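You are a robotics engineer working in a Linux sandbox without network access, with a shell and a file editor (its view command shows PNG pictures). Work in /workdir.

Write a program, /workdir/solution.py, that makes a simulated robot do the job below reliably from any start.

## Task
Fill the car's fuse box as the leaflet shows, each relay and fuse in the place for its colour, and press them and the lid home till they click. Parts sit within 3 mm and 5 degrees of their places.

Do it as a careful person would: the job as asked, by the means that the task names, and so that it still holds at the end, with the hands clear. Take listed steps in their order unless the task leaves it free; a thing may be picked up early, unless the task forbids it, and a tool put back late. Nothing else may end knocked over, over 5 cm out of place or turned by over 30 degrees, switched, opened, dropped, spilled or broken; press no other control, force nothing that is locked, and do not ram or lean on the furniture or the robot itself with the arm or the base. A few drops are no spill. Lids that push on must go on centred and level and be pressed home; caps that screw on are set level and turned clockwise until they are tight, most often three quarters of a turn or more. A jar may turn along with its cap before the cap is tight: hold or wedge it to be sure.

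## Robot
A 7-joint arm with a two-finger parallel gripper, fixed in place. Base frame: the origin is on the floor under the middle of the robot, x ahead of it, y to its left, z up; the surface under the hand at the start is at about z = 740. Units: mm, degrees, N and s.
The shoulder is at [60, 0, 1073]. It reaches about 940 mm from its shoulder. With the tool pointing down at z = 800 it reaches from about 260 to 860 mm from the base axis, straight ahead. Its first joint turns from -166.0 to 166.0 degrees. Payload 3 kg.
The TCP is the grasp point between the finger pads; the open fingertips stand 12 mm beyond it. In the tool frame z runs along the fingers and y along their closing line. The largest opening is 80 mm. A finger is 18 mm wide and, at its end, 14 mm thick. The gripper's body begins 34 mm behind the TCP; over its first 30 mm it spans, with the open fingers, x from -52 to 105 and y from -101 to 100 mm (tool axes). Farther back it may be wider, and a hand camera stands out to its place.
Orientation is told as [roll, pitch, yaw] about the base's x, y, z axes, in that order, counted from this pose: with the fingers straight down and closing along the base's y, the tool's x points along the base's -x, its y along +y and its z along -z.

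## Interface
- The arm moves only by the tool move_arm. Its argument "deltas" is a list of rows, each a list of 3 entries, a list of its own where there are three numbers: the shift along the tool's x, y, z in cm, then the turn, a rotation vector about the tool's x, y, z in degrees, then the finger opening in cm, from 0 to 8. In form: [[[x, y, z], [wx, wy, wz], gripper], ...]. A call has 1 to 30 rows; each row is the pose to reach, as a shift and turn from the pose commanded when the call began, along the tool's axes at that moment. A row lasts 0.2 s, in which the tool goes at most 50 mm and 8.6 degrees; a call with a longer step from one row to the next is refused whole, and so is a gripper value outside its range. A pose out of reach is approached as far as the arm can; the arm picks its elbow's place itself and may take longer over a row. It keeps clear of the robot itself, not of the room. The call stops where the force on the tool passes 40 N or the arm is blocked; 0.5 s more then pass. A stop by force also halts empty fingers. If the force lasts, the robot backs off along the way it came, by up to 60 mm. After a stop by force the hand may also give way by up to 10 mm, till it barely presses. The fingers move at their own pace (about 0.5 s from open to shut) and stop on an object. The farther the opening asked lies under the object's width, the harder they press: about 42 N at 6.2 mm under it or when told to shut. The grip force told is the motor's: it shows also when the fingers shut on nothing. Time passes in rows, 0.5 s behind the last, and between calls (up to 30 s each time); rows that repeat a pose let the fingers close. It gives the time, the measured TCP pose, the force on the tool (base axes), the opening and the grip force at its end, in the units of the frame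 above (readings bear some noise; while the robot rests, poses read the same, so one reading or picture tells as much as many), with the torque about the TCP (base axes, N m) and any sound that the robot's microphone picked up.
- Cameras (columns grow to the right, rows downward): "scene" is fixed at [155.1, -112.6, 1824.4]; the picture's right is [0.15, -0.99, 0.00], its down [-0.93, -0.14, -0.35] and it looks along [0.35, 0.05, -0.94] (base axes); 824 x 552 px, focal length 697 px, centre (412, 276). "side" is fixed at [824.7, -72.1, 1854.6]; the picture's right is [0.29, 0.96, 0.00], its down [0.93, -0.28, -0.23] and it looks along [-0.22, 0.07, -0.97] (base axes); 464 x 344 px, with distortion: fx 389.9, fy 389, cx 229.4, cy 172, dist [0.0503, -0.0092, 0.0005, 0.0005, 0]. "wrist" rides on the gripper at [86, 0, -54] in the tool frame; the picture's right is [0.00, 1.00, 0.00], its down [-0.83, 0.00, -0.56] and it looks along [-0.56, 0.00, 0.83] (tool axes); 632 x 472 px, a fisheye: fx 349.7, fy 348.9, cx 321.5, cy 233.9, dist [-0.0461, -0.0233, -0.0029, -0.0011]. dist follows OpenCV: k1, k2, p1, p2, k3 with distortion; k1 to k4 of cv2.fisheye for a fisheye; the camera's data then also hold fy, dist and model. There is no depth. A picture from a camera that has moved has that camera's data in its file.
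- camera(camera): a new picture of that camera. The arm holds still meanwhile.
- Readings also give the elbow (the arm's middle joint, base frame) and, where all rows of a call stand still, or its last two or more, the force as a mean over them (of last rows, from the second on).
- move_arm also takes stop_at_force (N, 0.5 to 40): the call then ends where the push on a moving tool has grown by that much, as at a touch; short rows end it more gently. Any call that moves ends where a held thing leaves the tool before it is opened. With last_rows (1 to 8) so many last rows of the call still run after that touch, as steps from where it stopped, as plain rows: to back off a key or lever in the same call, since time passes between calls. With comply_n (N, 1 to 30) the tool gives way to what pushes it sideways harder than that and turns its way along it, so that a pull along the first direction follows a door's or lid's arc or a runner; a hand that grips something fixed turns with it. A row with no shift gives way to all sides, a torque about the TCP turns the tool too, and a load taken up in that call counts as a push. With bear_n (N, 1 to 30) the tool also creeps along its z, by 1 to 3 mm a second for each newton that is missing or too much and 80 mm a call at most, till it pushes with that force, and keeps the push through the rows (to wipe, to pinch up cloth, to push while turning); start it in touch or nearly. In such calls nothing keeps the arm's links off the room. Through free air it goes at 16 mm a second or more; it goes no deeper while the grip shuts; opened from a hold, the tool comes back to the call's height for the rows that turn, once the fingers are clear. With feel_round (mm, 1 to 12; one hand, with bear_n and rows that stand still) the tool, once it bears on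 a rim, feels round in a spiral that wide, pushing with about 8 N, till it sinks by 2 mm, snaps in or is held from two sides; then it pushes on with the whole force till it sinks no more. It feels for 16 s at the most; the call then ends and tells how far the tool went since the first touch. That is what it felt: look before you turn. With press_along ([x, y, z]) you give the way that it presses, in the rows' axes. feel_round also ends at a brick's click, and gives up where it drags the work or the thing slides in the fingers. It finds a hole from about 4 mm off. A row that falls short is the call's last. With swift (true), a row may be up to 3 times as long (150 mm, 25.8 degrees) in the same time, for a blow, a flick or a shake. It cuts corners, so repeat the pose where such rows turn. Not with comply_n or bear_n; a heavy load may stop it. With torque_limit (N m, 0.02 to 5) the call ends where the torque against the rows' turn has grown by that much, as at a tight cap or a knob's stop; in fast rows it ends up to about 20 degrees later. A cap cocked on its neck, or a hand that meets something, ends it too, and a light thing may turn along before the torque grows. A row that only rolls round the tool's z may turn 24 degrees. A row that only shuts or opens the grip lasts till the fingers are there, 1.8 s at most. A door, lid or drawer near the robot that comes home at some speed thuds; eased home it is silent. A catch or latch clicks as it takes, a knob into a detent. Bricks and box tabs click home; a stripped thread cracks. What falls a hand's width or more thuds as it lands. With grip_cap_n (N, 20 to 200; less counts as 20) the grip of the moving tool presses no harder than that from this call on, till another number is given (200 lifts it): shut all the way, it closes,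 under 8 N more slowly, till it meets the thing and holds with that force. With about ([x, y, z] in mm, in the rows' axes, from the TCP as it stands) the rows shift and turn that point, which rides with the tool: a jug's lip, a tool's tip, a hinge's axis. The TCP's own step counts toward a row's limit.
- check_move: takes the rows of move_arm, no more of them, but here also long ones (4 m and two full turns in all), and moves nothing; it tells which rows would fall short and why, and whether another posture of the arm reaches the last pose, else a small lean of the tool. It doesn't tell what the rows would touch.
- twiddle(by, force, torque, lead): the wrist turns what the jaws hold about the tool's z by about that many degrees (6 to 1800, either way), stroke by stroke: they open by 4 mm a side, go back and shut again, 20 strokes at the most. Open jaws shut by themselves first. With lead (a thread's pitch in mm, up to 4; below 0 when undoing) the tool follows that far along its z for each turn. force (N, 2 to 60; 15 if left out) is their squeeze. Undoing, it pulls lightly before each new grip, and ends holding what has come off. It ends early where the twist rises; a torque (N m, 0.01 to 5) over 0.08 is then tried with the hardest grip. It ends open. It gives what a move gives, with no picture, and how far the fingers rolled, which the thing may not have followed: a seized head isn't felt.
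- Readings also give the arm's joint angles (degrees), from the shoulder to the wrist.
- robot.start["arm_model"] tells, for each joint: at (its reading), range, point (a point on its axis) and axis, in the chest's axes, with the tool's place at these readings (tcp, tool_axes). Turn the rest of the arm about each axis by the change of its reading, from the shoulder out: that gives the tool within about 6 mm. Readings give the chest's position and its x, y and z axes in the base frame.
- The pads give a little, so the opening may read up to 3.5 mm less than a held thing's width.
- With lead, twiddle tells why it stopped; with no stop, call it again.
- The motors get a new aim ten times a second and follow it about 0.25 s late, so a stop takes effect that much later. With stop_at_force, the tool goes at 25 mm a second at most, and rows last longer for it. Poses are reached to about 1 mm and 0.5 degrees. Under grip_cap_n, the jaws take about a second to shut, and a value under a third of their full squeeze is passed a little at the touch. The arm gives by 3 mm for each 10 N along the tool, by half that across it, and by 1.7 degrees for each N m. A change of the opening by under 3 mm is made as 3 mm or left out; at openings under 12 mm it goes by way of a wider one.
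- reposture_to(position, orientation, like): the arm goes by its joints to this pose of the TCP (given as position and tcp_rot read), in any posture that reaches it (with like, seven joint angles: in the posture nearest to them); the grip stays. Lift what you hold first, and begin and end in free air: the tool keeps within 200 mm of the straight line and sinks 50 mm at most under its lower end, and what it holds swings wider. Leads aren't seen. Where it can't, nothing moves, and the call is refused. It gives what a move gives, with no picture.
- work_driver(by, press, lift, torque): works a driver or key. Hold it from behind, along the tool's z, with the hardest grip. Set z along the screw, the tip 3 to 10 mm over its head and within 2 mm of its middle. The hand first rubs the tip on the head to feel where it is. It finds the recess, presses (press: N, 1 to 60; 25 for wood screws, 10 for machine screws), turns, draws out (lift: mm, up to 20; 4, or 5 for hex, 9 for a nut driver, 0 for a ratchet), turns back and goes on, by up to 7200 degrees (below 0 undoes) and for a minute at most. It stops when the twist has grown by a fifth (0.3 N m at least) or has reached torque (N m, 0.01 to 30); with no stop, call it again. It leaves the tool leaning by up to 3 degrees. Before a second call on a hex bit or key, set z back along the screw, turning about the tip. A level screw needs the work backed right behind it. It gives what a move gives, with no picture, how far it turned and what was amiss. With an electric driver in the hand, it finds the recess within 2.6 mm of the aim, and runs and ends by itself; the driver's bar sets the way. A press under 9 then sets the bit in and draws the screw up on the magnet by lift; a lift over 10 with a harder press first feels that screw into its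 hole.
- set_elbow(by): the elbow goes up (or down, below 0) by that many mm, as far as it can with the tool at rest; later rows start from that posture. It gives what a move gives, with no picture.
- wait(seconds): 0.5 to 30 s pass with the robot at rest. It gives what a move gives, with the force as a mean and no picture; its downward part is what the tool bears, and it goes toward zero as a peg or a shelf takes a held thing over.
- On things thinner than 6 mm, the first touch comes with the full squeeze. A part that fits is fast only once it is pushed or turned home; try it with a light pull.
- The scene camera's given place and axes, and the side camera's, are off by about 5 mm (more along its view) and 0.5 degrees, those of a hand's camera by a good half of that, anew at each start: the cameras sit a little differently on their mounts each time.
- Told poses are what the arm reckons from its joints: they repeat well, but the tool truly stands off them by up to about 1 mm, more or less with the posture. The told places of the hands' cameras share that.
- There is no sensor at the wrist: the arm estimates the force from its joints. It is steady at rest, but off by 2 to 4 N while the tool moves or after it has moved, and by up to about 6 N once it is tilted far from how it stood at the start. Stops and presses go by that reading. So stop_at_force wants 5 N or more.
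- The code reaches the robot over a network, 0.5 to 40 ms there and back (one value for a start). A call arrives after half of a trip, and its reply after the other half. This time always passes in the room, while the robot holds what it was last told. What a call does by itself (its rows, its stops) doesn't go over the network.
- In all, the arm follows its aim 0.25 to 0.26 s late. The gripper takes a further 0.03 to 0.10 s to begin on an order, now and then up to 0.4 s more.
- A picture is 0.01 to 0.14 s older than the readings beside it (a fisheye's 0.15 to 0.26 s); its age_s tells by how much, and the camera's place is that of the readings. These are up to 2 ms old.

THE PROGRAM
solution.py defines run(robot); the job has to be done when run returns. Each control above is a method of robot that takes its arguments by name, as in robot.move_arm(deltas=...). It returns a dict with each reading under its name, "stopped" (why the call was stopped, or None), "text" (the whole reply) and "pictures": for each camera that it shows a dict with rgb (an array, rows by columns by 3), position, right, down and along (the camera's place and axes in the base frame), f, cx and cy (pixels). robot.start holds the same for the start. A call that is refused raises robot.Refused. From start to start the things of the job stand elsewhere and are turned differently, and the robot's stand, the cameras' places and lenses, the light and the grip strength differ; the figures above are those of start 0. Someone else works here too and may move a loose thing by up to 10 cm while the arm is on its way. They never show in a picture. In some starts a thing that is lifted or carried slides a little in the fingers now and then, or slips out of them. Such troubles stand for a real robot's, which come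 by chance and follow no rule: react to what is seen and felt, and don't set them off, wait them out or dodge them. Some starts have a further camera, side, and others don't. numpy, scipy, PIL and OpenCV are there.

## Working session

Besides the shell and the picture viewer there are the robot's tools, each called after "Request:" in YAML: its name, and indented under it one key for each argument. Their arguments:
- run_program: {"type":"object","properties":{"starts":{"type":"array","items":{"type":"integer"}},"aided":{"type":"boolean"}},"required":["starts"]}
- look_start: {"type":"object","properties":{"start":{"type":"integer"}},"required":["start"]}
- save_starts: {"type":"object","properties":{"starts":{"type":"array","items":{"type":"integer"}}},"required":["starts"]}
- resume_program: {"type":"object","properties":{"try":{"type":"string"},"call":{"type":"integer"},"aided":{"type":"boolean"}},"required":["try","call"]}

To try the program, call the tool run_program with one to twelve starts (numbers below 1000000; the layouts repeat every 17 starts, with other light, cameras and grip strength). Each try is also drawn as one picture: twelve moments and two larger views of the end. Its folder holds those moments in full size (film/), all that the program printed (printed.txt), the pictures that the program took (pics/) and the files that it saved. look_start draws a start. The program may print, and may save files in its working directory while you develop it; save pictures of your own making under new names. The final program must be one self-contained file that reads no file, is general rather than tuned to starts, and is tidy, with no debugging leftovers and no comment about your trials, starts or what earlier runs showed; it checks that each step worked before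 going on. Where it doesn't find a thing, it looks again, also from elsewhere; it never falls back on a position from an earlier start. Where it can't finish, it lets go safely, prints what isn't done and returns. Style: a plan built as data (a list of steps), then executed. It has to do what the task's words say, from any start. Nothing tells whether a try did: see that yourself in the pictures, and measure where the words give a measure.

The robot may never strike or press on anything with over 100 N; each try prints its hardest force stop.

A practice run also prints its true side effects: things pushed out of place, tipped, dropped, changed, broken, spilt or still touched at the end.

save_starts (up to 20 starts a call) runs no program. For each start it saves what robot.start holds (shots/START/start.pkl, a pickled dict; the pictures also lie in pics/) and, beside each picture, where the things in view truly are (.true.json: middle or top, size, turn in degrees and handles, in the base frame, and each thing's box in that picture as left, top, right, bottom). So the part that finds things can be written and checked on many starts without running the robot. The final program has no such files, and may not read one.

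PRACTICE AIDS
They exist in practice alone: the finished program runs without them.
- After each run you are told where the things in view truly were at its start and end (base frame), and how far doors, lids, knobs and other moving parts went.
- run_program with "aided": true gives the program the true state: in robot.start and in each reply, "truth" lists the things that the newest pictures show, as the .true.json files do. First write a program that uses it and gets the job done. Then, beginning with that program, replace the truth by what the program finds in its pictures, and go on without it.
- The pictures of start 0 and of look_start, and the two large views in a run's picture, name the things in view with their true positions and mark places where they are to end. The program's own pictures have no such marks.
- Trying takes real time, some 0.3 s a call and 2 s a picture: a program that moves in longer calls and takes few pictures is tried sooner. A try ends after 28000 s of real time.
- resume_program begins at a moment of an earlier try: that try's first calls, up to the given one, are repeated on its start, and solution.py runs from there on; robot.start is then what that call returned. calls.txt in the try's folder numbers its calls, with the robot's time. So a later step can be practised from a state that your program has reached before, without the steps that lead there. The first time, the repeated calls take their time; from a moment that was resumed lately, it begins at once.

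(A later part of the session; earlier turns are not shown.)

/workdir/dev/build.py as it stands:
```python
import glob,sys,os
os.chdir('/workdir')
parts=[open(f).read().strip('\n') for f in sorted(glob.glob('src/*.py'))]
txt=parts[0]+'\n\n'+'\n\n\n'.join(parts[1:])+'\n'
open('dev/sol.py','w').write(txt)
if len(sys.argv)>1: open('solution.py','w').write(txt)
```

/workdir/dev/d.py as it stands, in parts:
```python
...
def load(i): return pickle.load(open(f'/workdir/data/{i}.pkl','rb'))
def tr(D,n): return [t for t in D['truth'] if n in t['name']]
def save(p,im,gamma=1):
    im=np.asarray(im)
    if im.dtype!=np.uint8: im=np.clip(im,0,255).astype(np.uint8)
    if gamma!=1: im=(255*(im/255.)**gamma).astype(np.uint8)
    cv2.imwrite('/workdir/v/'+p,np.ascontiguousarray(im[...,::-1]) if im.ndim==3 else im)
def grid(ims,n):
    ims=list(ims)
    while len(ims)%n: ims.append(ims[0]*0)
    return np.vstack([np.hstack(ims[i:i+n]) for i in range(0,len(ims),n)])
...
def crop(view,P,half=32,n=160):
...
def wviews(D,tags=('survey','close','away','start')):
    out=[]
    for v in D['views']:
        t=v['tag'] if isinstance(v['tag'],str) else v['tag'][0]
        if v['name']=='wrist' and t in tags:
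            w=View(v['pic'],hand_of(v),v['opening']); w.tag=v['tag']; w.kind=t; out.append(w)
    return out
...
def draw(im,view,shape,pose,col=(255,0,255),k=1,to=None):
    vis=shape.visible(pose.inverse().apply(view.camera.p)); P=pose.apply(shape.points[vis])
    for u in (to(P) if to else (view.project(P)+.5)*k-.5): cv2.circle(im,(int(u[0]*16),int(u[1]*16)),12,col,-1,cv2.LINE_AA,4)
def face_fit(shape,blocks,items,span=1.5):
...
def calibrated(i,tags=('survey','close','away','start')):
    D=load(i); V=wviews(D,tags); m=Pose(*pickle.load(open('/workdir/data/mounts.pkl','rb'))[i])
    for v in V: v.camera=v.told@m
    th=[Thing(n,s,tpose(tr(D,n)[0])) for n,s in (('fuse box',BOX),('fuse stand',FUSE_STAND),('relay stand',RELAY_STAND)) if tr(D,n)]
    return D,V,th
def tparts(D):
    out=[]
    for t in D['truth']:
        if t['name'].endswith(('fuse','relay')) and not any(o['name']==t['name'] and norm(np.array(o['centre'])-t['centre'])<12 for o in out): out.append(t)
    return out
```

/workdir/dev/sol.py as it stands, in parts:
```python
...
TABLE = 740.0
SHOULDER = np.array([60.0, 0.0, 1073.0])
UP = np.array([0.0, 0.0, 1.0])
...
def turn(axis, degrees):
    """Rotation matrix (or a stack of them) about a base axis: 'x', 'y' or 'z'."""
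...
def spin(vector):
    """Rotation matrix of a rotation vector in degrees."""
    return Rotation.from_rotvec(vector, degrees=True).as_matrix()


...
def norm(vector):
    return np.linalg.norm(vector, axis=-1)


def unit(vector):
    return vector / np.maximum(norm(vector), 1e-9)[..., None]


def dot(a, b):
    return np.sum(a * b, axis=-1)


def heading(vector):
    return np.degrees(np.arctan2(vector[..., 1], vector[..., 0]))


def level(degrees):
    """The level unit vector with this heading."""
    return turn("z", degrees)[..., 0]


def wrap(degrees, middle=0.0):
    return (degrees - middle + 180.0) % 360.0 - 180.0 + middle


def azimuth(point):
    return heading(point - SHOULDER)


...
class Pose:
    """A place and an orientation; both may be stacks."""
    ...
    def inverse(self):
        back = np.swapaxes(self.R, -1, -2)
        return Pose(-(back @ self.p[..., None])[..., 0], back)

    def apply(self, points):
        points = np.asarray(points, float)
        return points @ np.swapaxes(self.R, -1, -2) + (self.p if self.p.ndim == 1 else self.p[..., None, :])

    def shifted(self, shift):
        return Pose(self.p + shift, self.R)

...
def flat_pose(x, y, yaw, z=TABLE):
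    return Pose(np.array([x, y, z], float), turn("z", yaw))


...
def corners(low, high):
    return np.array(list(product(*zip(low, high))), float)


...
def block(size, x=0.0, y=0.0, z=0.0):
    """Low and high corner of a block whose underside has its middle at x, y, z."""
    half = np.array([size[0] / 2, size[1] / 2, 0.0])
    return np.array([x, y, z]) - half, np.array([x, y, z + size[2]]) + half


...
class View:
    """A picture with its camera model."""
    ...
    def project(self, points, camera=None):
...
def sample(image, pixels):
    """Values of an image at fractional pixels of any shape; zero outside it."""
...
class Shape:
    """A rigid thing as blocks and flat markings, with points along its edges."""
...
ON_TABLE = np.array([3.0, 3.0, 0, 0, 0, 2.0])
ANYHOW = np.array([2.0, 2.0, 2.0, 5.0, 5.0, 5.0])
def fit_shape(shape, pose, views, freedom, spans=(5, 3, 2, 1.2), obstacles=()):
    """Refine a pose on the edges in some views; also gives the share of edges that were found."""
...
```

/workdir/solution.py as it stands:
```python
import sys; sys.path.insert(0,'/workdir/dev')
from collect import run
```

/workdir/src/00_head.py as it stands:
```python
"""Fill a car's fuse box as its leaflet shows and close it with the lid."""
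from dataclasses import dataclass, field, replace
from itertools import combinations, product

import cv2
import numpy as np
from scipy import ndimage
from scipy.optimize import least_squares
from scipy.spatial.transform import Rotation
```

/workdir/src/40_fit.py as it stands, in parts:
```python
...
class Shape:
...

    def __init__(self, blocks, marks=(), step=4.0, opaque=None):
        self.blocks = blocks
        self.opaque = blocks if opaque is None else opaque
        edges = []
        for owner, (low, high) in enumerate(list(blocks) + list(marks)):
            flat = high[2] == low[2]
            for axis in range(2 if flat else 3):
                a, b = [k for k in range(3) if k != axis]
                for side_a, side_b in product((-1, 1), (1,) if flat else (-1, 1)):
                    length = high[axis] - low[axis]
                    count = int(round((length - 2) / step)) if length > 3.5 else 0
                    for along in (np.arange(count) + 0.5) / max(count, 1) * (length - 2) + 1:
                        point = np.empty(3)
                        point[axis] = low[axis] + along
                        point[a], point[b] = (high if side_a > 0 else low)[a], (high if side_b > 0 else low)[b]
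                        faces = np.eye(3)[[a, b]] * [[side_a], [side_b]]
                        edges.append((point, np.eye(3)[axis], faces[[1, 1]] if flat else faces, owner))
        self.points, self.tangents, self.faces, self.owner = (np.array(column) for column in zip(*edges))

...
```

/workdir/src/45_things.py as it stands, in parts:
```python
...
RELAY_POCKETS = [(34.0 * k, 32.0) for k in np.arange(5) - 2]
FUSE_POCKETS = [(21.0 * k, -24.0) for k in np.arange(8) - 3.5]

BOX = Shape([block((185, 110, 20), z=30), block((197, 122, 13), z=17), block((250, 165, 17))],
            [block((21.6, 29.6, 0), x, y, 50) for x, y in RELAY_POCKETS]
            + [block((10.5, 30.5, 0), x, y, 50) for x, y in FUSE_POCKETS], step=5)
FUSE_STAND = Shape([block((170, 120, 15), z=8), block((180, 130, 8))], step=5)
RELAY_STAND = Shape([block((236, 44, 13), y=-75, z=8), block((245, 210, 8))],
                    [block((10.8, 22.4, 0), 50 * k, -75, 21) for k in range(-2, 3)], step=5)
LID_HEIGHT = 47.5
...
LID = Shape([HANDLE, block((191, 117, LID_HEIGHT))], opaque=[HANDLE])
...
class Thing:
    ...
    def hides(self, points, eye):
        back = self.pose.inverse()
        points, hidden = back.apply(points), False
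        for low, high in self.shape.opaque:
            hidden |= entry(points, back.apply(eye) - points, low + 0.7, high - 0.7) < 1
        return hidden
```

View /workdir/v/a.png

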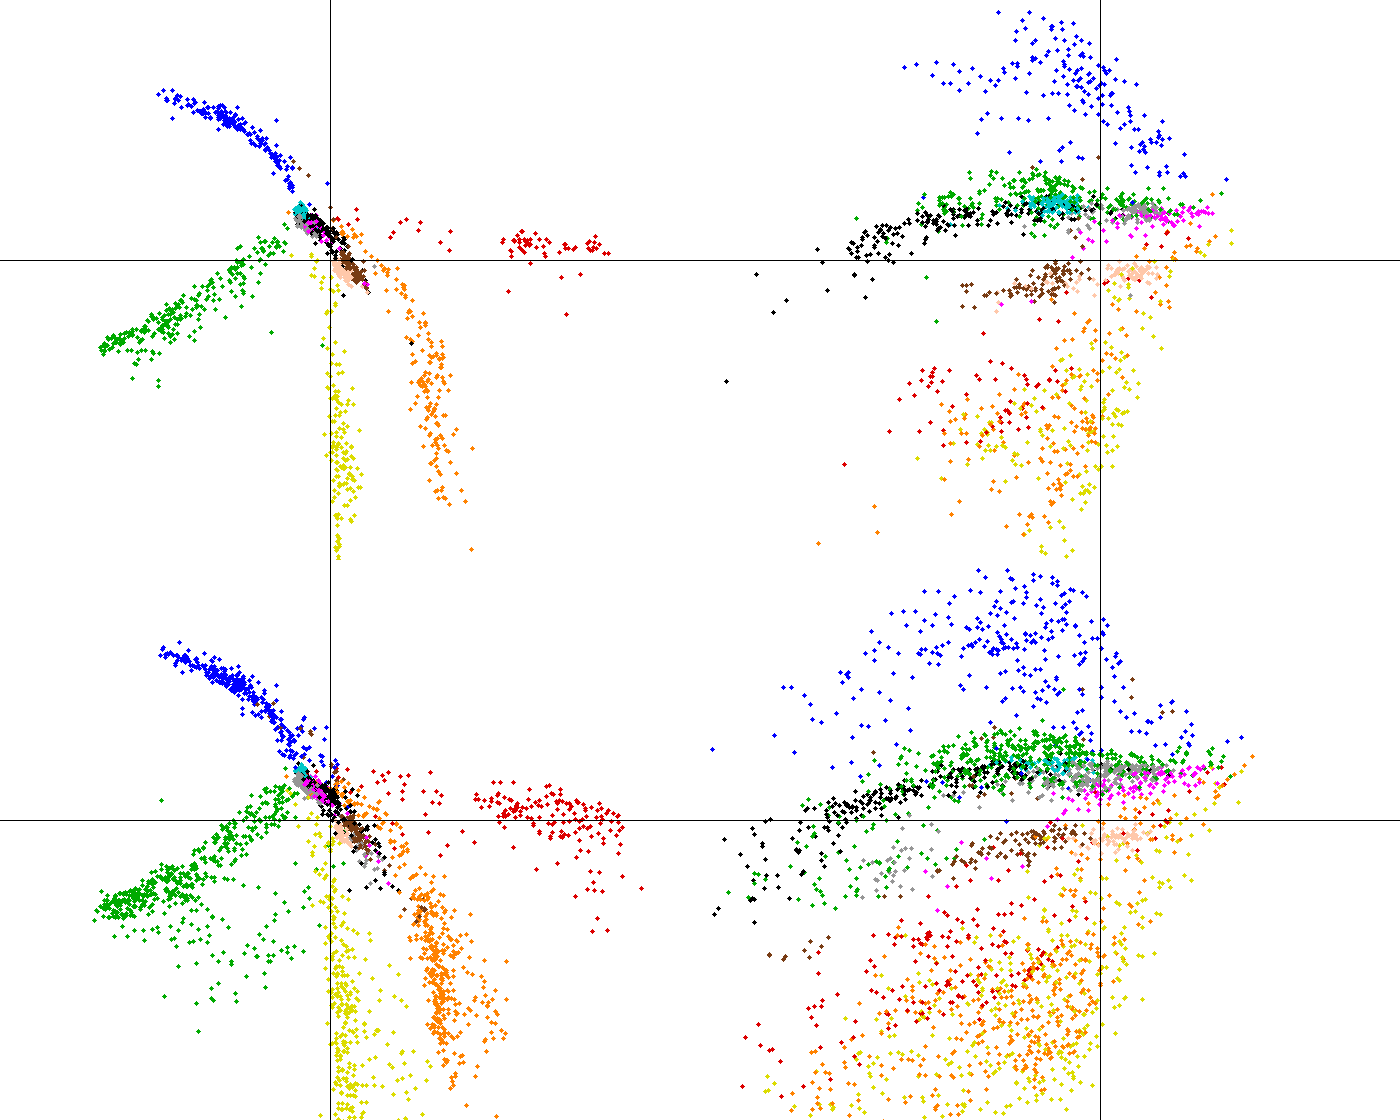

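```bash
cd /workdir && cat >> src/45_things.py <<'E'


class Kind:
    """A fuse or a relay. Its frame lies in the body's middle: x across, y along, z toward the head."""

    def __init__(self, name, body, pins, pin_size, seat):
        self.name = name
        self.half = np.array(body) / 2
        self.tip = self.half[2] + pin_size[2]
        self.seat = seat + self.tip
        pin_blocks = [block(pin_size, x, y, -self.tip) for x, y in pins]
        self.shape = Shape([(-self.half, self.half)] + pin_blocks, step=2.5, opaque=[(-self.half, self.half)])
        self.body = Shape([(-self.half, self.half)], step=2.0)
        self.prongs = np.min([low for low, _ in pin_blocks], 0), np.max([high for _, high in pin_blocks], 0)
        self.corners = np.vstack([corners(-self.half, self.half), corners(*self.prongs)])
        self.pins = [((x, y + side * pin_size[1] / 2, -self.half[2] - pin_size[2] * share), 2, pin_size[2] / 3)
                     for x, y in pins for side in (-1, 1) for share in (0.25, 0.5, 0.75)]
        self.pins += [((x, y, -self.tip), 1, pin_size[1]) for x, y in pins]


FUSE = Kind("fuse", (9, 29, 22), [(0, -7.5), (0, 7.5)], (1, 9, 12.5), seat=772)
RELAY = Kind("relay", (20, 28, 26), list(product((-4, 4), (-7.5, 7.5))), (1, 6, 11), seat=774)

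# Each colour as a stretch in the plane of log(red / green) and log(blue / green), both taken
# relative to the table's wood, with the range of its log brightness.
COLOURS = {
    "blue": ((-0.27, 0.57), (-0.8, 0.9), 0.13, (-1.3, 1.0)),
    "green": ((-0.42, -0.03), (-1.05, -0.5), 0.16, (-1.8, 1.0)),
    "yellow": ((0.03, -0.55), (0.1, -1.7), 0.13, (-1.5, 1.0)),
    "orange": ((0.4, -0.4), (0.58, -1.5), 0.11, (-1.0, 1.0)),
    "red": ((0.6, 0.1), (1.4, -0.05), 0.18, (-1.5, 1.0)),
    "white": ((-0.1, 0.24), (-0.02, 0.16), 0.07, (0.0, 1.0)),
    "black": ((-0.12, 0.26), (0.1, -0.02), 0.1, (-3.0, -0.5)),
}


def tones(rgb, wood):
    """Chroma and log brightness of colours, relative to the wood of the table."""
    logs = np.log(rgb / wood + 0.03).astype(np.float32)
    return logs[..., [0, 2]] - logs[..., 1:2], logs.mean(axis=-1)


def likeness(tone, colour):
    """From 0 to 1: how much these tones look like the colour."""
    (chroma, brightness), (start, end, width, (darkest, brightest)) = tone, COLOURS[colour]
    stretch, offset = np.subtract(end, start, dtype=np.float32), chroma - np.float32(start)
    rest = offset - np.clip(offset @ stretch / (stretch @ stretch), 0, 1)[..., None] * stretch
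    excess = np.maximum(0, np.maximum(darkest - brightness, brightness - brightest))
    return np.exp(-0.5 * (dot(rest, rest) / width ** 2 + (excess / 0.15) ** 2))
E
cat > src/50_parts.py <<'E'
# ---------------------------------------------------------------- the pose of a part

PATCH, PATCH_PIXEL = 128, 0.7
RANDOM = np.random.default_rng(0)
QUARTER_TURNS = np.array([R for R in Rotation.create_group("O").as_matrix().round()
                          if R[np.argmax(np.abs(R[:, 0])), 0] > 0])


def ground(points, things):
    """Height of the table or of the things on it under these points."""
    height = np.full(points.shape[:-1], TABLE)
    for thing in things:
        local = thing.pose.inverse().apply(points)
        for low, high in thing.shape.blocks:
            inside = np.all((local[..., :2] > low[:2] + 1.5) & (local[..., :2] < high[:2] - 1.5), axis=-1)
            height = np.where(inside, np.maximum(height, thing.pose.p[2] + high[2]), height)
    return height


class Patch:
    """The surroundings of a spot in one picture, as maps of edge directions and of colour borders."""

    def __init__(self, view, spot, colour, wood, obstacles):
        along = unit(spot - view.camera.p)
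        right = unit(np.cross(view.camera.R[:, 1], along))
        self.camera = Pose(view.camera.p, np.stack([right, np.cross(along, right), along], axis=1))
        distance = norm(spot - view.camera.p)
        self.focal = distance / PATCH_PIXEL
        steps = (np.arange(PATCH) - (PATCH - 1) / 2) * PATCH_PIXEL
        points = spot + np.dstack(np.meshgrid(steps, steps)) @ self.camera.R[:, :2].T
        pixels = view.project(points)
        clear = sample(view.clear, pixels) > 0
        for thing in obstacles:
            hidden = thing.hides(points[::4, ::4] - 14 * along, view.camera.p)
            clear &= ~np.repeat(np.repeat(hidden, 4, axis=0), 4, axis=1)
        self.share = clear[44:-44, 44:-44].mean()
        self.weight = min(1.0, 300 / distance)
        rgb = cv2.GaussianBlur(sample(view.smooth, pixels), (0, 0), 0.8)
        self.tone = tones(rgb, wood)
        logs = np.log(rgb + 25)
        gx, gy = (cv2.Sobel(logs, -1, dx, 1 - dx, scale=1 / 8) for dx in (1, 0))
        xx, yy, xy = dot(gx, gx), dot(gy, gy), dot(gx, gy)
        energy = xx + yy
        peak = 0.5 * energy + 0.5 * cv2.dilate(energy, np.ones((5, 5))) + 0.035 ** 2
        like = cv2.GaussianBlur(np.minimum(1, 1.5 * likeness(self.tone, colour)), (0, 0), 1.0)
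        borders = [cv2.Sobel(like, -1, dx, 1 - dx, scale=3 / 8) for dx in (1, 0)]
        sharp = (np.dstack([(xx - yy) / peak, 2 * xy / peak] + borders) * clear[..., None]).astype(np.float32)
        self.maps = {0: sharp, 1: 1.4 * cv2.GaussianBlur(sharp, (0, 0), 1.5),
                     2: 2.2 * cv2.GaussianBlur(sharp, (0, 0), 3.2)}

    def score(self, kind, poses, blur):
        """Length of the part's edges, in mm, that the picture bears out for each pose."""
        seen = self.camera.inverse() @ poses
        eye = unit(-np.einsum("hij,hi->hj", seen.R, seen.p))
        axes = seen.R[:, :2] - seen.p[:, :2, None] / seen.p[:, 2, None, None] * seen.R[:, 2:]
        length = np.hypot(axes[:, 0], axes[:, 1]) + 1e-6
        nx, ny = -axes[:, 1] / length, axes[:, 0] / length
        doubled = np.stack([nx * nx - ny * ny, 2 * nx * ny], axis=-1) * length[..., None]

        points, weights = [], []
        for axis, side_a, side_b in product(range(3), (-1, 1), (-1, 1)):
            a, b = (axis + 1) % 3, (axis + 2) % 3
            middle = np.zeros(3)
            middle[a], middle[b] = side_a * kind.half[a], side_b * kind.half[b]
            points += [middle + share * kind.half[axis] * np.eye(3)[axis] for share in (-0.75, -0.25, 0.25, 0.75)]
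            front_a, front_b = side_a * eye[:, a] > 0, side_b * eye[:, b] > 0
            rim, ridge = front_a ^ front_b, np.minimum(side_a * eye[:, a], side_b * eye[:, b]) > 0.15
            inward = -np.sign((axes[:, 0] @ middle) * nx[:, axis] + (axes[:, 1] @ middle) * ny[:, axis])
            border = np.stack([nx[:, axis], ny[:, axis]], axis=-1) * (inward * rim * length[:, axis])[:, None]
            weights.append(np.hstack([doubled[:, axis] * (rim + 0.5 * ridge)[:, None], border]) * kind.half[axis] / 2)
        pins, pin_axes, pin_lengths = (np.array(column) for column in zip(*kind.pins))
        local = np.vstack([np.vstack([points, pins]).T, np.ones(len(points) + len(pins))]).astype(np.float32)
        matrices = np.concatenate([seen.R, seen.p[..., None]], axis=2).astype(np.float32)
        q = (matrices.reshape(-1, 4) @ local).reshape(len(eye), 3, -1)
        depth = np.float32(self.focal) / q[:, 2]
        values = cv2.remap(self.maps[blur], q[:, 0] * depth + np.float32((PATCH - 1) / 2),
                           q[:, 1] * depth + np.float32((PATCH - 1) / 2), cv2.INTER_LINEAR)
        body = np.einsum("hekc,ehc->h", values[:, :48].reshape(-1, 12, 4, 4), np.float32(weights))
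        run = (-kind.half[2] - pins[:, 2]) / np.maximum(eye[:, 2:], 1e-3)
        shown = ((np.abs(pins[:, 0] + run * eye[:, :1]) > kind.half[0])
                 | (np.abs(pins[:, 1] + run * eye[:, 1:2]) > kind.half[1]))
        prongs = dot(values[:, 48:, :2], doubled[:, pin_axes]) * shown * np.abs(eye[:, :1]) ** 0.5
        return body + prongs @ pin_lengths * min(1.0, 18 / len(pins))


class PartSearch:
    """Searches the pictures for the pose of one part near a spot."""

    def __init__(self, kind, colour, spot, views, wood, things):
        self.kind, self.spot = kind, spot
        self.things = [thing for thing in things if norm((thing.pose.p - spot)[:2]) < 220]
        usable = [view for view in views if sample(view.clear, view.project(spot[None]))[0]]
        usable.sort(key=lambda view: norm(view.camera.p - spot))
        self.views, self.patches = [], []
        for view in usable:
            if len(self.views) < 6 and (patch := Patch(view, spot, colour, wood, self.things)).share > 0.6:
                self.views.append(view)
                self.patches.append(patch)

    def evidence(self, poses, blur=0):
        total = sum(patch.weight * patch.score(self.kind, poses, blur) for patch in self.patches)
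        return total / sum(patch.weight for patch in self.patches)

    def hover(self, poses):
        points = poses.apply(self.kind.corners)
        return np.min(points[..., 2] - ground(points, self.things), axis=-1)

    def score(self, poses, blur=0):
        hover = self.hover(poses)
        return self.evidence(poses, blur) - 4 * np.clip(-hover - 1.5, 0, 6) - 3 * np.clip(hover - 1.5, 0, 8)

    def guesses(self, count):
        """Random poses of the part at rest, most of them on a broad face."""
        faces = np.array([turn("y", 90), turn("x", 90), np.eye(3), turn("x", 180)])
        lean = RANDOM.normal(size=(count, 3)) * [1, 1, 0] * RANDOM.choice([0, 10, 25], (count, 1))
        R = (turn("z", RANDOM.uniform(0, 360, count)) @ spin(lean)
             @ faces[RANDOM.choice(4, count, p=[0.7, 0.15, 0.1, 0.05])])
        poses = Pose(self.spot + RANDOM.normal(size=(count, 3)) * [3, 3, 0], R)
        return poses.shifted(-self.hover(poses)[:, None] * UP)

    def climb(self, poses, blur, rounds, spread, tries=12):
        """Improve each pose by random steps; gives them with the best first."""
        count = len(poses.p)
        for size in spread * 0.8 ** np.arange(rounds):
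            steps = RANDOM.normal(size=(count, tries, 6)) * size * RANDOM.choice([0.4, 1.0], (count, tries, 1))
            steps[:, 0] = 0
            trials = Pose((poses.p[:, None] + steps[..., :3]).reshape(-1, 3),
                          spin(3.5 * steps[..., 3:].reshape(-1, 3)) @ np.repeat(poses.R, tries, axis=0))
            scores = self.score(trials, blur).reshape(count, tries)
            poses = trials[np.arange(count) * tries + scores.argmax(axis=1)]
        return poses[np.argsort(-scores.max(axis=1))]

    def polish(self, pose):
        return fit_shape(self.kind.body, pose, self.views, ANYHOW, (2, 1.2), self.things)[0]

    def best(self):
        """The likeliest pose, its score and its lead over the best pose with the pins elsewhere."""
        poses = self.guesses(3000)
        poses = self.climb(poses[np.argsort(-self.score(poses, 2))[:50]], 2, 4, 2.0)
        poses = self.climb(poses[:16], 1, 5, 1.3)
        turned = Pose(np.repeat(poses.p[:1], len(QUARTER_TURNS), axis=0), poses.R[0] @ QUARTER_TURNS)
        poses = Pose(np.vstack([poses.p[:6], turned.p]), np.vstack([poses.R[:6], turned.R]))
        poses = self.climb(self.climb(poses, 1, 4, 1.2)[:8], 0, 6, 0.7, tries=20)
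        scores = self.score(poses)
        rivals = scores[poses.R[:, :, 2] @ poses.R[0, :, 2] < 0.7]
        return self.polish(poses[0]), scores[0], scores[0] - np.max(rivals, initial=0.0)
E
python3 dev/build.py; cd dev; cat >> d.py <<'E'
def woodof(V,box):
    rng=np.random.default_rng(0); G=np.c_[box[:2]+rng.uniform(-300,300,(600,2)),np.full(600,740)]
    cols=[]
    for v in V:
        u=v.project(G); ok=sample(v.clear,u)>0; cols.append(sample(v.smooth,u)[ok])
    return np.median(np.vstack(cols),0)
def kind_of(t): return FUSE if t['name'].endswith('fuse') else RELAY
def bbox_centre(kind,pose): return pose.apply([0,0,(kind.half[2]-kind.tip)/2])
def tile(view,kind,pose,txt='',n=140):
    im,to=crop(view,pose.p,n=n); im=(255*(im/255.)**.7).astype(np.uint8); draw(im,view,kind.shape,pose,to=to,col=(0,255,255)); cv2.putText(im,txt,(2,11),0,.38,(255,255,255),1); return im
E
cat > t5.py <<'E'
from d import *
mode=sys.argv[1]; L=eval(sys.argv[2]); ims=[]; res=[]; rng=np.random.default_rng(1); T0=time.time()
for i in L:
    D,V,th=calibrated(i,('survey','close')); S=[v for v in V if v.kind=='survey']; wood=woodof(S,th[0].pose.p)
    for k,t in enumerate(tparts(D)):
        if t['tilt']==0 and t['centre'][2] in (767,768) and i!=4: continue
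        kind=kind_of(t); c=np.array(t['centre']); own=[v for v in V if v.kind=='close' and norm(np.array(v.tag[2])-c)<10]
        use={'survey':S,'both':S+own,'own':own,'all':V}[mode]
        s=PartSearch(kind,t['name'].split()[0],c+rng.normal(size=3)*[2,2,1],use,wood,th)
        if not s.views: print(i,t['name'],'no views'); continue
        pose,sc,lead=s.best()
        e=bbox_centre(kind,pose)-c; tilt=np.degrees(np.arccos(pose.R[2,2])); bad=norm(e)>2.8 or abs(tilt-t['tilt'])>7
        res.append((i,k,t['name'],pose.p,pose.R,bad,e,sc,lead))
        if bad:
            print(i,t['name'],t['centre'],'tilt',t['tilt'],round(tilt),'e',e,'score',round(sc),'lead',round(lead),'views',len(s.views))
            ims+=[tile(v,kind,pose,f"{i} {t['name']}") for v in (s.views*2)[:2]]
pickle.dump(res,open(f'../data/res_{mode}.pkl','wb'))
g=[r for r in res if not r[5]]
print(len(res),'bad',len(res)-len(g),'rms',np.sqrt(np.mean([r[6]**2 for r in g],0)),'score pct',np.percentile([r[7] for r in g],[0,5,50]),'lead',np.percentile([r[8] for r in g],[0,5,25,50]),'t',(time.time()-T0)/len(res))
if ims: save('a.png',grid(ims[:96],12))
E
export OMP_NUM_THREADS=1 OPENBLAS_NUM_THREADS=1; python3 t5.py all "range(6)"
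```

```text
3 blue fuse [533.0, 223.0, 744.0] tilt 90 82 e [ 0.08 -0.23 -1.14] score 159 lead 45 views 6
4 blue fuse [315.0, 739.0, 767.0] tilt 0 178 e [-0.81 -0.49 12.81] score 107 lead 20 views 6
4 orange fuse [238.0, 661.0, 747.0] tilt 98 86 e [-1.16 -0.43 -3.11] score 156 lead 35 views 6
4 green fuse [338.0, 611.0, 768.0] tilt 0 179 e [-0.15 -0.27 13.53] score 91 lead 26 views 6
4 green relay [651.0, 276.0, 768.0] tilt 0 179 e [-1.13 -0.93 11.96] score 151 lead 32 views 6
55 bad 5 rms [0.56 0.61 0.72] score pct [ 98.06 102.69 127.43] lead [ 5.64 10.19 20.79 28.39] t 0.31883091059598057
```

```bash
cd /workdir/dev; export OMP_NUM_THREADS=1 OPENBLAS_NUM_THREADS=1; python3 t5.py all "range(17)" | grep -v "tilt 0 "; cat > t6.py <<'E'
from d import *
res=pickle.load(open('../data/res_all.pkl','rb')); items={FUSE:[],RELAY:[]}
for i in range(0,17):
    D,V,th=calibrated(i,('close',)); P=tparts(D)
    for r in res:
        if r[0]!=i or r[5]: continue
        t=P[r[1]]; kind=kind_of(t)
        if t['tilt']!=90 or t['centre'][2] not in (744,750) or t['foot_top_z'][1] not in(749,760): continue
        pose=Pose(r[3],r[4]); sg=np.sign(pose.R[2,0]); z=unit(pose.R[:,2]*[1,1,0]); pose=Pose(np.r_[pose.p[:2],740+kind.half[0]],np.stack([sg*UP,np.cross(z,sg*UP),z],1))
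        use=sorted([v for v in V if sample(v.clear,v.project(pose.p[None]))[0]],key=lambda v:norm(v.camera.p-pose.p))[:4]
        pose,q=fit_shape(kind.body,pose,use,ON_TABLE,(2,1.2),th)
        if i%2: items[kind]+=[(pose,v) for v in use]
for k in (FUSE,RELAY):
    face_fit(k.body,k.body.blocks,items[k],1.5); face_fit(k.shape,k.shape.blocks,items[k],2)
E
python3 t6.py
```

```text
3 blue fuse [533.0, 223.0, 744.0] tilt 90 82 e [ 0.08 -0.23 -1.14] score 159 lead 45 views 6
4 orange fuse [238.0, 661.0, 747.0] tilt 98 86 e [-1.16 -0.43 -3.11] score 156 lead 35 views 6
9 yellow fuse [369.0, 774.0, 744.0] tilt 90 90 e [ 1.64  1.98 -2.45] score 143 lead 33 views 6
14 yellow fuse [533.0, -365.0, 744.0] tilt 90 83 e [ 0.43 -0.83 -1.71] score 131 lead 70 views 6
157 bad 7 rms [0.65 0.69 0.77] score pct [ 63.08  97.78 132.02] lead [ 5.64 11.68 21.22 29.27] t 0.358434159284944
0 size [ 7.89 28.69 21.36] mid [-0.12  0.01] z -10.66 10.7 n [ 642 2508 3107  148 2582 3146]
0 size [ 7.86 28.7  21.35] mid [-0.14  0.01] z -10.66 10.69 n [ 511 2004 2445  118 2063 2462]
1 size [ 0.14  8.23 12.69] mid [-0.2  -8.23] z -23.46 -10.77 n [ 158 1062  491   60 1236  278]
2 size [ 0.3   8.22 12.71] mid [-0.01  8.17] z -23.46 -10.76 n [ 157 1185  512   56 1092  283]
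0 size [19.28 27.59 25.66] mid [-0.03  0.02] z -12.83 12.83 n [ 483 1799 1931   90 2175 2144]
0 size [19.32 27.57 25.65] mid [-0.03  0.02] z -12.82 12.83 n [ 387 1482 1489   73 1801 1657]
1 size [ 0.22  4.79 11.12] mid [-4.19 -7.92] z -23.93 -12.8 n [ 72 522 160  28 546 106]
2 size [ 0.2   4.99 11.03] mid [-4.04  7.98] z -23.81 -12.78 n [ 72 448 179  24 570 113]
3 size [ 0.37  5.26 11.21] mid [ 3.29 -7.69] z -23.86 -12.65 n [ 29 254 126  16 246  40]
4 size [ 0.68  5.14 11.42] mid [3.   7.87] z -24.08 -12.65 n [ 22 224 125  14 284  45]
```

View /workdir/v/a.png

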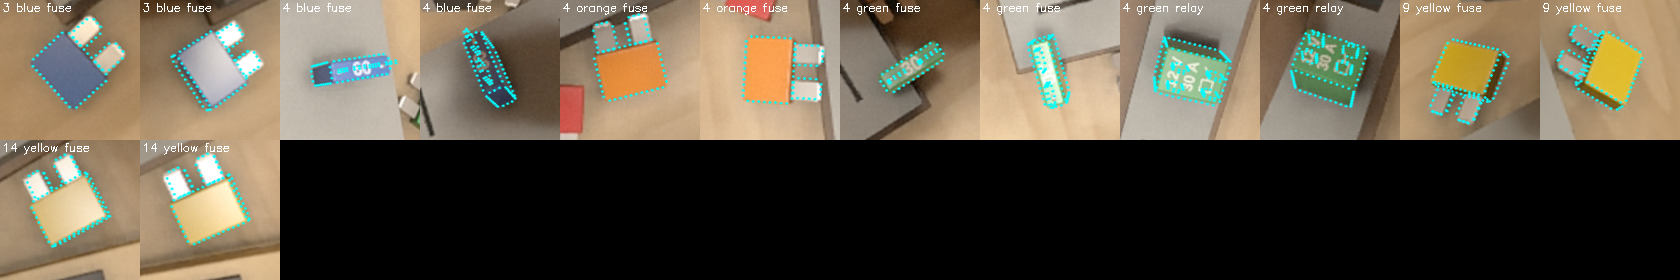

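```bash
cd /workdir && python3 - <<'E'
s=open('src/45_things.py').read()
s=s.replace('''        self.shape = Shape([(-self.half, self.half)] + pin_blocks, step=2.5, opaque=[(-self.half, self.half)])
        self.body = Shape([(-self.half, self.half)], step=2.0)
''','''        self.look = self.half - [0.35, 0.18, 0.18]
        self.shape = Shape([(-self.look, self.look)] + pin_blocks, step=2.2, opaque=[(-self.look, self.look)])
''')
s=s.replace('''FUSE = Kind("fuse", (9, 29, 22), [(0, -7.5), (0, 7.5)], (1, 9, 12.5), seat=772)
RELAY = Kind("relay", (20, 28, 26), list(product((-4, 4), (-7.5, 7.5))), (1, 6, 11), seat=774)''','''FUSE = Kind("fuse", (8.9, 29, 21.7), [(0, -8.2), (0, 8.2)], (0.4, 8.2, 12.7), seat=772.3)
RELAY = Kind("relay", (20, 28, 26), list(product((-3.8, 3.8), (-7.9, 7.9))), (0.4, 5, 11), seat=774)''')
s=s.replace('''BOX = Shape(''','''RELAY_SLOTS = [(50.0 * k, -75.0) for k in range(-2, 3)]
FUSE_SLOTS = list(product((-60.0, -20.0, 20.0, 60.0), (-30.0, 30.0)))

BOX = Shape(''').replace("for x, y in FUSE_POCKETS], step=5)","for x, y in FUSE_POCKETS], step=5,\n            holes=[(x, y, 34) for x, y in RELAY_POCKETS] + [(x, y, 32.3) for x, y in FUSE_POCKETS])")
s=s.replace("block((180, 130, 8))], step=5)","block((180, 130, 8))], step=5,\n                   holes=[(x, y, 10.3) for x, y in FUSE_SLOTS])")
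s=s.replace("[block((10.8, 22.4, 0), 50 * k, -75, 21) for k in range(-2, 3)], step=5)","[block((10.8, 22.4, 0), x, y, 21) for x, y in RELAY_SLOTS], step=5,\n                    holes=[(x, y, 10) for x, y in RELAY_SLOTS])")
s=s.replace("\n\nRELAY_SLOTS","\nRELAY_SLOTS")
open('src/45_things.py','w').write(s)
s=open('src/40_fit.py').read()
s=s.replace("step=4.0, opaque=None):\n        self.blocks = blocks\n","step=4.0, opaque=None, holes=()):\n        self.blocks = blocks\n        self.holes = np.array(holes, float).reshape(-1, 3)\n")
open('src/40_fit.py','w').write(s)
s=open('src/50_parts.py').read()
s=s.replace('''    def hover(self, poses):
        points = poses.apply(self.kind.corners)
        return np.min(points[..., 2] - ground(points, self.things), axis=-1)
''','''    def hover(self, poses):
        """How far each pose is above resting on the ground, or on the floor of a slot."""
        points = poses.apply(self.kind.corners)
        hover = np.min(points[..., 2] - ground(points, self.things), axis=-1)
        for slot in self.slots:
            inside = (norm((poses.p - slot.p)[..., :2]) < 5) & (poses.R[..., 2, 2] > 0.95)
            hover = np.where(inside, np.minimum(0, poses.p[..., 2] - slot.p[2]), hover)
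        return hover
''')
s=s.replace('''        usable = [view''','''        self.slots = [thing.pose @ Pose(hole + kind.tip * UP, np.eye(3)) for thing in self.things
                      for hole in thing.shape.holes if norm((thing.pose.apply(hole) - spot)[:2]) < 18]
        usable = [view''')
s=s.replace('''        return poses.shifted(-self.hover(poses)[:, None] * UP)
''','''        poses.p[:, 2] = TABLE
        poses = poses.shifted(-self.hover(poses)[:, None] * UP)
        for k, slot in enumerate(self.slots):
            poses.p[k], poses.R[k] = slot.p, slot.R
        return poses
''')
s=s.replace('''        return fit_shape(self.kind.body, pose, self.views, ANYHOW, (2, 1.2), self.things)[0]
''','''        """Fit the edges closely; a part that seems to lie or stand flat is taken to do so."""
        pose, quality = fit_shape(self.kind.shape, pose, self.views, ANYHOW, (2, 1.2), self.things)
        upward = np.argmax(np.abs(pose.R[2]))
        tilt = np.cross(pose.R[:, upward] * np.sign(pose.R[2, upward]), UP)
        if norm(tilt) < 0.2:
            flat = Pose(pose.p, spin(np.degrees(np.arcsin(norm(tilt))) * unit(tilt)) @ pose.R)
            drop = self.hover(flat)
            flat, flat_quality = fit_shape(self.kind.shape, flat.shifted(-drop * UP), self.views, ON_TABLE,
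                                           (2, 1.2), self.things)
            if abs(drop) < 3.5 and flat_quality > 0.92 * quality:
                return flat
        return pose
''')
s=s.replace("side_a * kind.half[a], side_b * kind.half[b]","side_a * kind.look[a], side_b * kind.look[b]")
open('src/50_parts.py','w').write(s)
E
cat > src/55_survey.py <<'E'
# ---------------------------------------------------------------- finding things on the table

class Grid:
    """Square cells over a part of the table."""

    def __init__(self, middle, radius, cell):
        self.cell = cell
        steps = np.arange(-radius, radius + cell / 2, cell)
        self.origin = np.array(middle[:2]) - radius
        self.places = np.dstack(np.meshgrid(steps + middle[0], steps + middle[1]))

    def at(self, z):
        return np.dstack([self.places, np.full(self.places.shape[:2], z)])

    def cells(self, points):
        return (points[..., :2] - self.origin) / self.cell

    def picture(self, view, z):
        """The picture laid out on the level z, and how much weight each of its cells deserves."""
        points = self.at(z)
        pixels, offset = view.project(points), view.camera.p - points
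        return sample(view.smooth, pixels), sample(view.clear, pixels) * np.float32(offset[..., 2] / norm(offset) ** 3)

    def footprint(self, thing, margin, blocks=None):
        local = thing.pose.inverse().apply(self.at(thing.pose.p[2]))[..., :2]
        return np.any([np.all((local > low[:2] - margin) & (local < high[:2] + margin), axis=-1)
                       for low, high in blocks or thing.shape.blocks], axis=0)


def peaks(scores, count, spacing):
    """Rows and columns of the highest local maxima."""
    rows, columns = np.nonzero((scores == ndimage.maximum_filter(scores, spacing)) & (scores > 0))
    order = np.argsort(-scores[rows, columns])[:count]
    return list(zip(rows[order], columns[order]))


def edge_field(grid, views, z):
    """Edge directions on the level z as complex numbers of twice their angle."""
    total, weights = 0, 1e-9
    for view in views:
        rgb, weight = grid.picture(view, z)
        weight = cv2.erode(weight, np.ones((3, 3)))
        gx, gy = (cv2.Sobel(np.log(rgb + 25), -1, dx, 1 - dx, scale=1 / 8) for dx in (1, 0))
        xx, yy, xy = dot(gx, gx), dot(gy, gy), dot(gx, gy)
        total, weights = total + weight * (yy - xx - 2j * xy) / (xx + yy + 0.08 ** 2), weights + weight
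    return np.complex64(total / (weights + 0.15 * np.max(weights)))


def search_shape(shape, views, middle, radius, others=()):
    """The pose of a large thing whose middle is within radius of this place, and the quality of the fit."""
    top = LID_HEIGHT if shape is LID else shape.points[:, 2].max()
    outline = (shape.points[:, 2] > top - 0.5) & (shape.tangents[:, 2] == 0)
    points, tangents = shape.points[outline], shape.tangents[outline]
    grid = Grid(middle, radius + 140, 3.5)
    field = ndimage.gaussian_filter(edge_field(grid, views, TABLE + top + 6 * (shape is LID)), 0.7)
    size = [fft.next_fast_len(n) for n in field.shape]
    spectrum = fft.fft2(field, size)
    best, best_yaw = np.zeros(field.shape), np.zeros(field.shape)
    for yaw in np.arange(0, 180 if shape in (LID, FUSE_STAND) else 360, 3.0):
        columns, rows = np.rint(points @ turn("z", yaw)[:2].T / grid.cell).astype(int).T
        template = np.zeros(size, np.complex64)
        np.add.at(template, (rows, columns), np.exp(2j * np.radians(heading(tangents) + yaw)))
        scores = fft.ifft2(spectrum * np.conj(fft.fft2(template))).real[:field.shape[0], :field.shape[1]]
        best_yaw[scores > best] = yaw
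        best = np.maximum(best, scores)
    best[norm(grid.places - middle[:2]) > radius] = 0
    for thing in others:
        if shape is not LID or thing.shape is not RELAY_STAND:
            best[grid.footprint(thing, 20)] = 0
    found = []
    for cell in peaks(best, 3, 5):
        for flip, lift in product((0, 180) if shape is BOX else (0,), (0, 8) if shape is LID else (0,)):
            guess = flat_pose(*grid.places[cell], best_yaw[cell] + flip, TABLE + lift)
            found.append(fit_shape(shape, guess, views, ANYHOW if shape is LID else ON_TABLE, (8, 5, 3, 2, 1.5), others))
    return max(found, key=lambda fit: fit[1], default=(None, 0.0))
E
sed -i 's/^from scipy import ndimage/from scipy import fft, ndimage/; /least_squares/d' src/00_head.py
python3 dev/build.py; cd dev; cat > t7.py <<'E'
from d import *
mode=sys.argv[1]
for i in eval(sys.argv[2]):
    D=load(i); t0=time.time(); out=[]
    if mode=='start':
        V=wviews(D,('start',))+[View(v['pic']) for v in D['views'] if v['name']=='scene' and v['tag']=='start']
        t=tr(D,'fuse box')[0]
        for v in V:
            p,q=search_shape(BOX,[v],SHOULDER+550*level(azimuth(V[0].hand.p)),650)
            out.append(f"{norm((p.p-t['centre'])[:2]):.0f}mm {wrap(p.yaw-t['yaw']):.0f}d q{q:.2f}")
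    else:
        V=wviews(D,('survey',))[:5]; box=np.array(tr(D,'fuse box')[0]['centre']); th=[]
        if mode=='one': V=V[2:3]
        for n,s in (('fuse box',BOX),('fuse stand',FUSE_STAND),('relay stand',RELAY_STAND),('lid',LID)):
            p,q=search_shape(s,V,box,450 if s!=BOX else 150,th); th.append(Thing(n,s,p)); t=tr(D,n)
            out.append(f"{n} {norm((p.p-t[0]['centre'])[:2]):.0f}mm {wrap(2*(p.yaw-t[0]['yaw']))/2:.0f}d q{q:.2f}" if t else '?')
    print(i,' | '.join(out),round(time.time()-t0,1))
E
export OMP_NUM_THREADS=1 OPENBLAS_NUM_THREADS=1; python3 t7.py start "range(17)" > /tmp/a.txt & python3 t7.py all "range(17)"; wait; cat /tmp/a.txt
```

```text
0 fuse box 1mm -0d q0.62 | fuse stand 1mm -0d q0.62 | relay stand 1mm 0d q0.56 | lid 159mm 38d q0.33 2.4
1 fuse box 3mm 0d q0.46 | fuse stand 4mm -0d q0.36 | relay stand 4mm 0d q0.58 | lid 473mm -4d q0.35 2.3
2 fuse box 2mm -0d q0.66 | fuse stand 4mm -0d q0.74 | relay stand 4mm -0d q0.64 | lid 4mm -0d q0.58 2.4
3 fuse box 2mm -0d q0.43 | fuse stand 2mm -0d q0.55 | relay stand 2mm -0d q0.48 | lid 3mm 0d q0.56 2.4
4 fuse box 5mm -1d q0.52 | fuse stand 6mm -0d q0.62 | relay stand 6mm -0d q0.55 | lid 153mm -25d q0.31 2.5
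5 fuse box 3mm -0d q0.37 | fuse stand 4mm -0d q0.42 | relay stand 5mm -0d q0.43 | lid 5mm -0d q0.44 2.3
6 fuse box 5mm 1d q0.44 | fuse stand 5mm 0d q0.40 | relay stand 6mm 0d q0.40 | lid 142mm -43d q0.18 2.4
7 fuse box 4mm -0d q0.47 | fuse stand 2mm -0d q0.41 | relay stand 3mm 0d q0.47 | lid 5mm 0d q0.52 2.3
8 fuse box 7mm -0d q0.32 | fuse stand 5mm 1d q0.41 | relay stand 6mm 1d q0.43 | lid 5mm 1d q0.60 2.3
9 fuse box 2mm -0d q0.52 | fuse stand 1mm -0d q0.58 | relay stand 2mm -0d q0.68 | lid 159mm 83d q0.25 2.3
10 fuse box 3mm -0d q0.50 | fuse stand 3mm 0d q0.53 | relay stand 3mm -0d q0.53 | lid 176mm 74d q0.29 2.4
11 fuse box 3mm 0d q0.41 | fuse stand 3mm -0d q0.49 | relay stand 4mm -0d q0.43 | lid 4mm -0d q0.45 2.2
12 fuse box 6mm 0d q0.45 | fuse stand 7mm -0d q0.59 | relay stand 6mm -0d q0.50 | lid 202mm 56d q0.26 2.2
13 fuse box 5mm 0d q0.48 | fuse stand 6mm 0d q0.52 | relay stand 6mm 0d q0.50 | lid 7mm 0d q0.52 2.3
14 fuse box 3mm -0d q0.44 | fuse stand 4mm 0d q0.45 | relay stand 4mm 0d q0.47 | lid 5mm 0d q0.45 2.4
15 fuse box 5mm -0d q0.44 | fuse stand 5mm -0d q0.56 | relay stand 4mm -0d q0.51 | lid 161mm 81d q0.26 2.2
16 fuse box 4mm -0d q0.52 | fuse stand 5mm -0d q0.46 | relay stand 4mm -0d q0.48 | lid 5mm 0d q0.45 2.2
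0 2mm -0d q0.76 | 4mm 0d q0.80 1.4
1 3mm 0d q0.58 | 6mm 1d q0.68 1.4
2 4mm -0d q0.71 | 5mm 0d q0.81 1.3
3 2mm -0d q0.65 | 17mm -0d q0.65 1.4
4 3mm -1d q0.69 | 1mm -1d q0.74 1.5
5 7mm -0d q0.50 | 5mm -0d q0.62 1.4
6 6mm 1d q0.67 | 9mm 0d q0.78 1.4
7 4mm 0d q0.69 | 15mm -0d q0.78 1.4
8 9mm 1d q0.54 | 4mm -0d q0.85 1.4
9 4mm -0d q0.76 | 7mm 0d q0.78 1.5
10 5mm -0d q0.59 | 8mm -0d q0.78 1.3
11 7mm -0d q0.66 | 12mm -0d q0.71 1.2
12 6mm -0d q0.42 | 8mm 0d q0.78 1.2
13 279mm 0d q0.29 | 12mm -0d q0.82 1.3
14 5mm -0d q0.69 | 11mm -1d q0.77 1.3
15 2mm -1d q0.77 | 3mm -0d q0.76 1.4
16 6mm -0d q0.67 | 14mm 0d q0.65 1.5
```

```bash
cd /workdir && python3 - <<'E'
s=open('src/55_survey.py').read()
s=s.replace('''def search_shape(shape, views, middle, radius, others=()):''','''def colour_map(grid, views, z, wood, colours):
    """For each colour, how much each cell looks like it on the level z, over all the pictures."""
    totals, weights = {colour: 0 for colour in colours}, 1e-12
    for view in views:
        rgb, weight = grid.picture(view, z)
        tone, weight = tones(rgb, wood), np.sqrt(weight)
        totals = {colour: total + weight * likeness(tone, colour) for colour, total in totals.items()}
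        weights = weights + weight
    return {colour: total / weights for colour, total in totals.items()}


def search_shape(shape, views, middle, radius, others=(), wood=None):''')
s=s.replace('''    best[norm(grid.places - middle[:2]) > radius] = 0
''','''    best[norm(grid.places - middle[:2]) > radius] = 0
    if shape is LID:
        best *= ndimage.uniform_filter(colour_map(grid, views, TABLE + top + 15, wood, ["black"])["black"], 3)
''')
s=s.replace("peaks(best, 3, 5)","peaks(best, 4, 5)")
open('src/55_survey.py','w').write(s)
E
python3 dev/build.py; cd dev; sed -i "s/V=wviews(D,('survey',))\[:5\];/V=wviews(D,('survey',))[:5]+wviews(D,('start',));/; s/450 if s!=BOX else 150,th)/450 if s!=BOX else 150,th,woodof(V,box))/" t7.py
export OMP_NUM_THREADS=1 OPENBLAS_NUM_THREADS=1; (python3 t7.py all "range(9)" > /tmp/a.txt & python3 t7.py all "range(9,17)" >/tmp/b.txt; wait; cat /tmp/a.txt /tmp/b.txt | sed 's/ fuse box.*| lid/ lid/')
cat > t8.py <<'E'
from d import *
ims=[]
for i in (4,8):
    D,V,th=calibrated(i,('survey','start','away')); wood=woodof(V,th[0].pose.p)
    g=Grid(th[0].pose.p,650,3)
    P=[g.picture(v,740.) for v in V]; rgb=np.array([p[0] for p in P]); w=np.array([p[1] for p in P])
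    mean=(rgb*w[...,None]).sum(0)/(w.sum(0)[...,None]+1e-12)
    ch,br=tones(rgb,wood); 
    like=np.exp(-.5*(((ch[...,0]-.02-.0)/.05)**2+((ch[...,1]+.02)/.1)**2))*(br>-.6)*(w>0)
    ims+=[mean,np.repeat(255*like.max(0)[...,None],3,2),np.repeat(255*(like.sum(0)/np.maximum(1,(w>0).sum(0)))[...,None],3,2)]
save('a.png',cv2.resize(grid(ims,3).astype(np.float32),None,fx=1.4,fy=1.4))
E
python3 t8.py
```

```text
0 lid 3mm -0d q0.62 3.0
1 lid 2mm -1d q0.61 2.9
2 lid 4mm -0d q0.57 2.9
3 lid 3mm 0d q0.53 2.8
4 lid 8mm -0d q0.47 2.9
5 lid 5mm -1d q0.35 3.0
6 lid 6mm 1d q0.55 2.9
7 lid 5mm 0d q0.55 3.0
8 lid 5mm 1d q0.50 3.0
9 lid 4mm -1d q0.58 2.7
10 lid 4mm -0d q0.41 2.8
11 lid 4mm -0d q0.42 2.8
12 lid 8mm -0d q0.52 3.0
13 lid 7mm 0d q0.52 2.9
14 lid 4mm 0d q0.48 2.9
15 lid 29mm -1d q0.33 2.9
16 lid 5mm 0d q0.40 3.0
```

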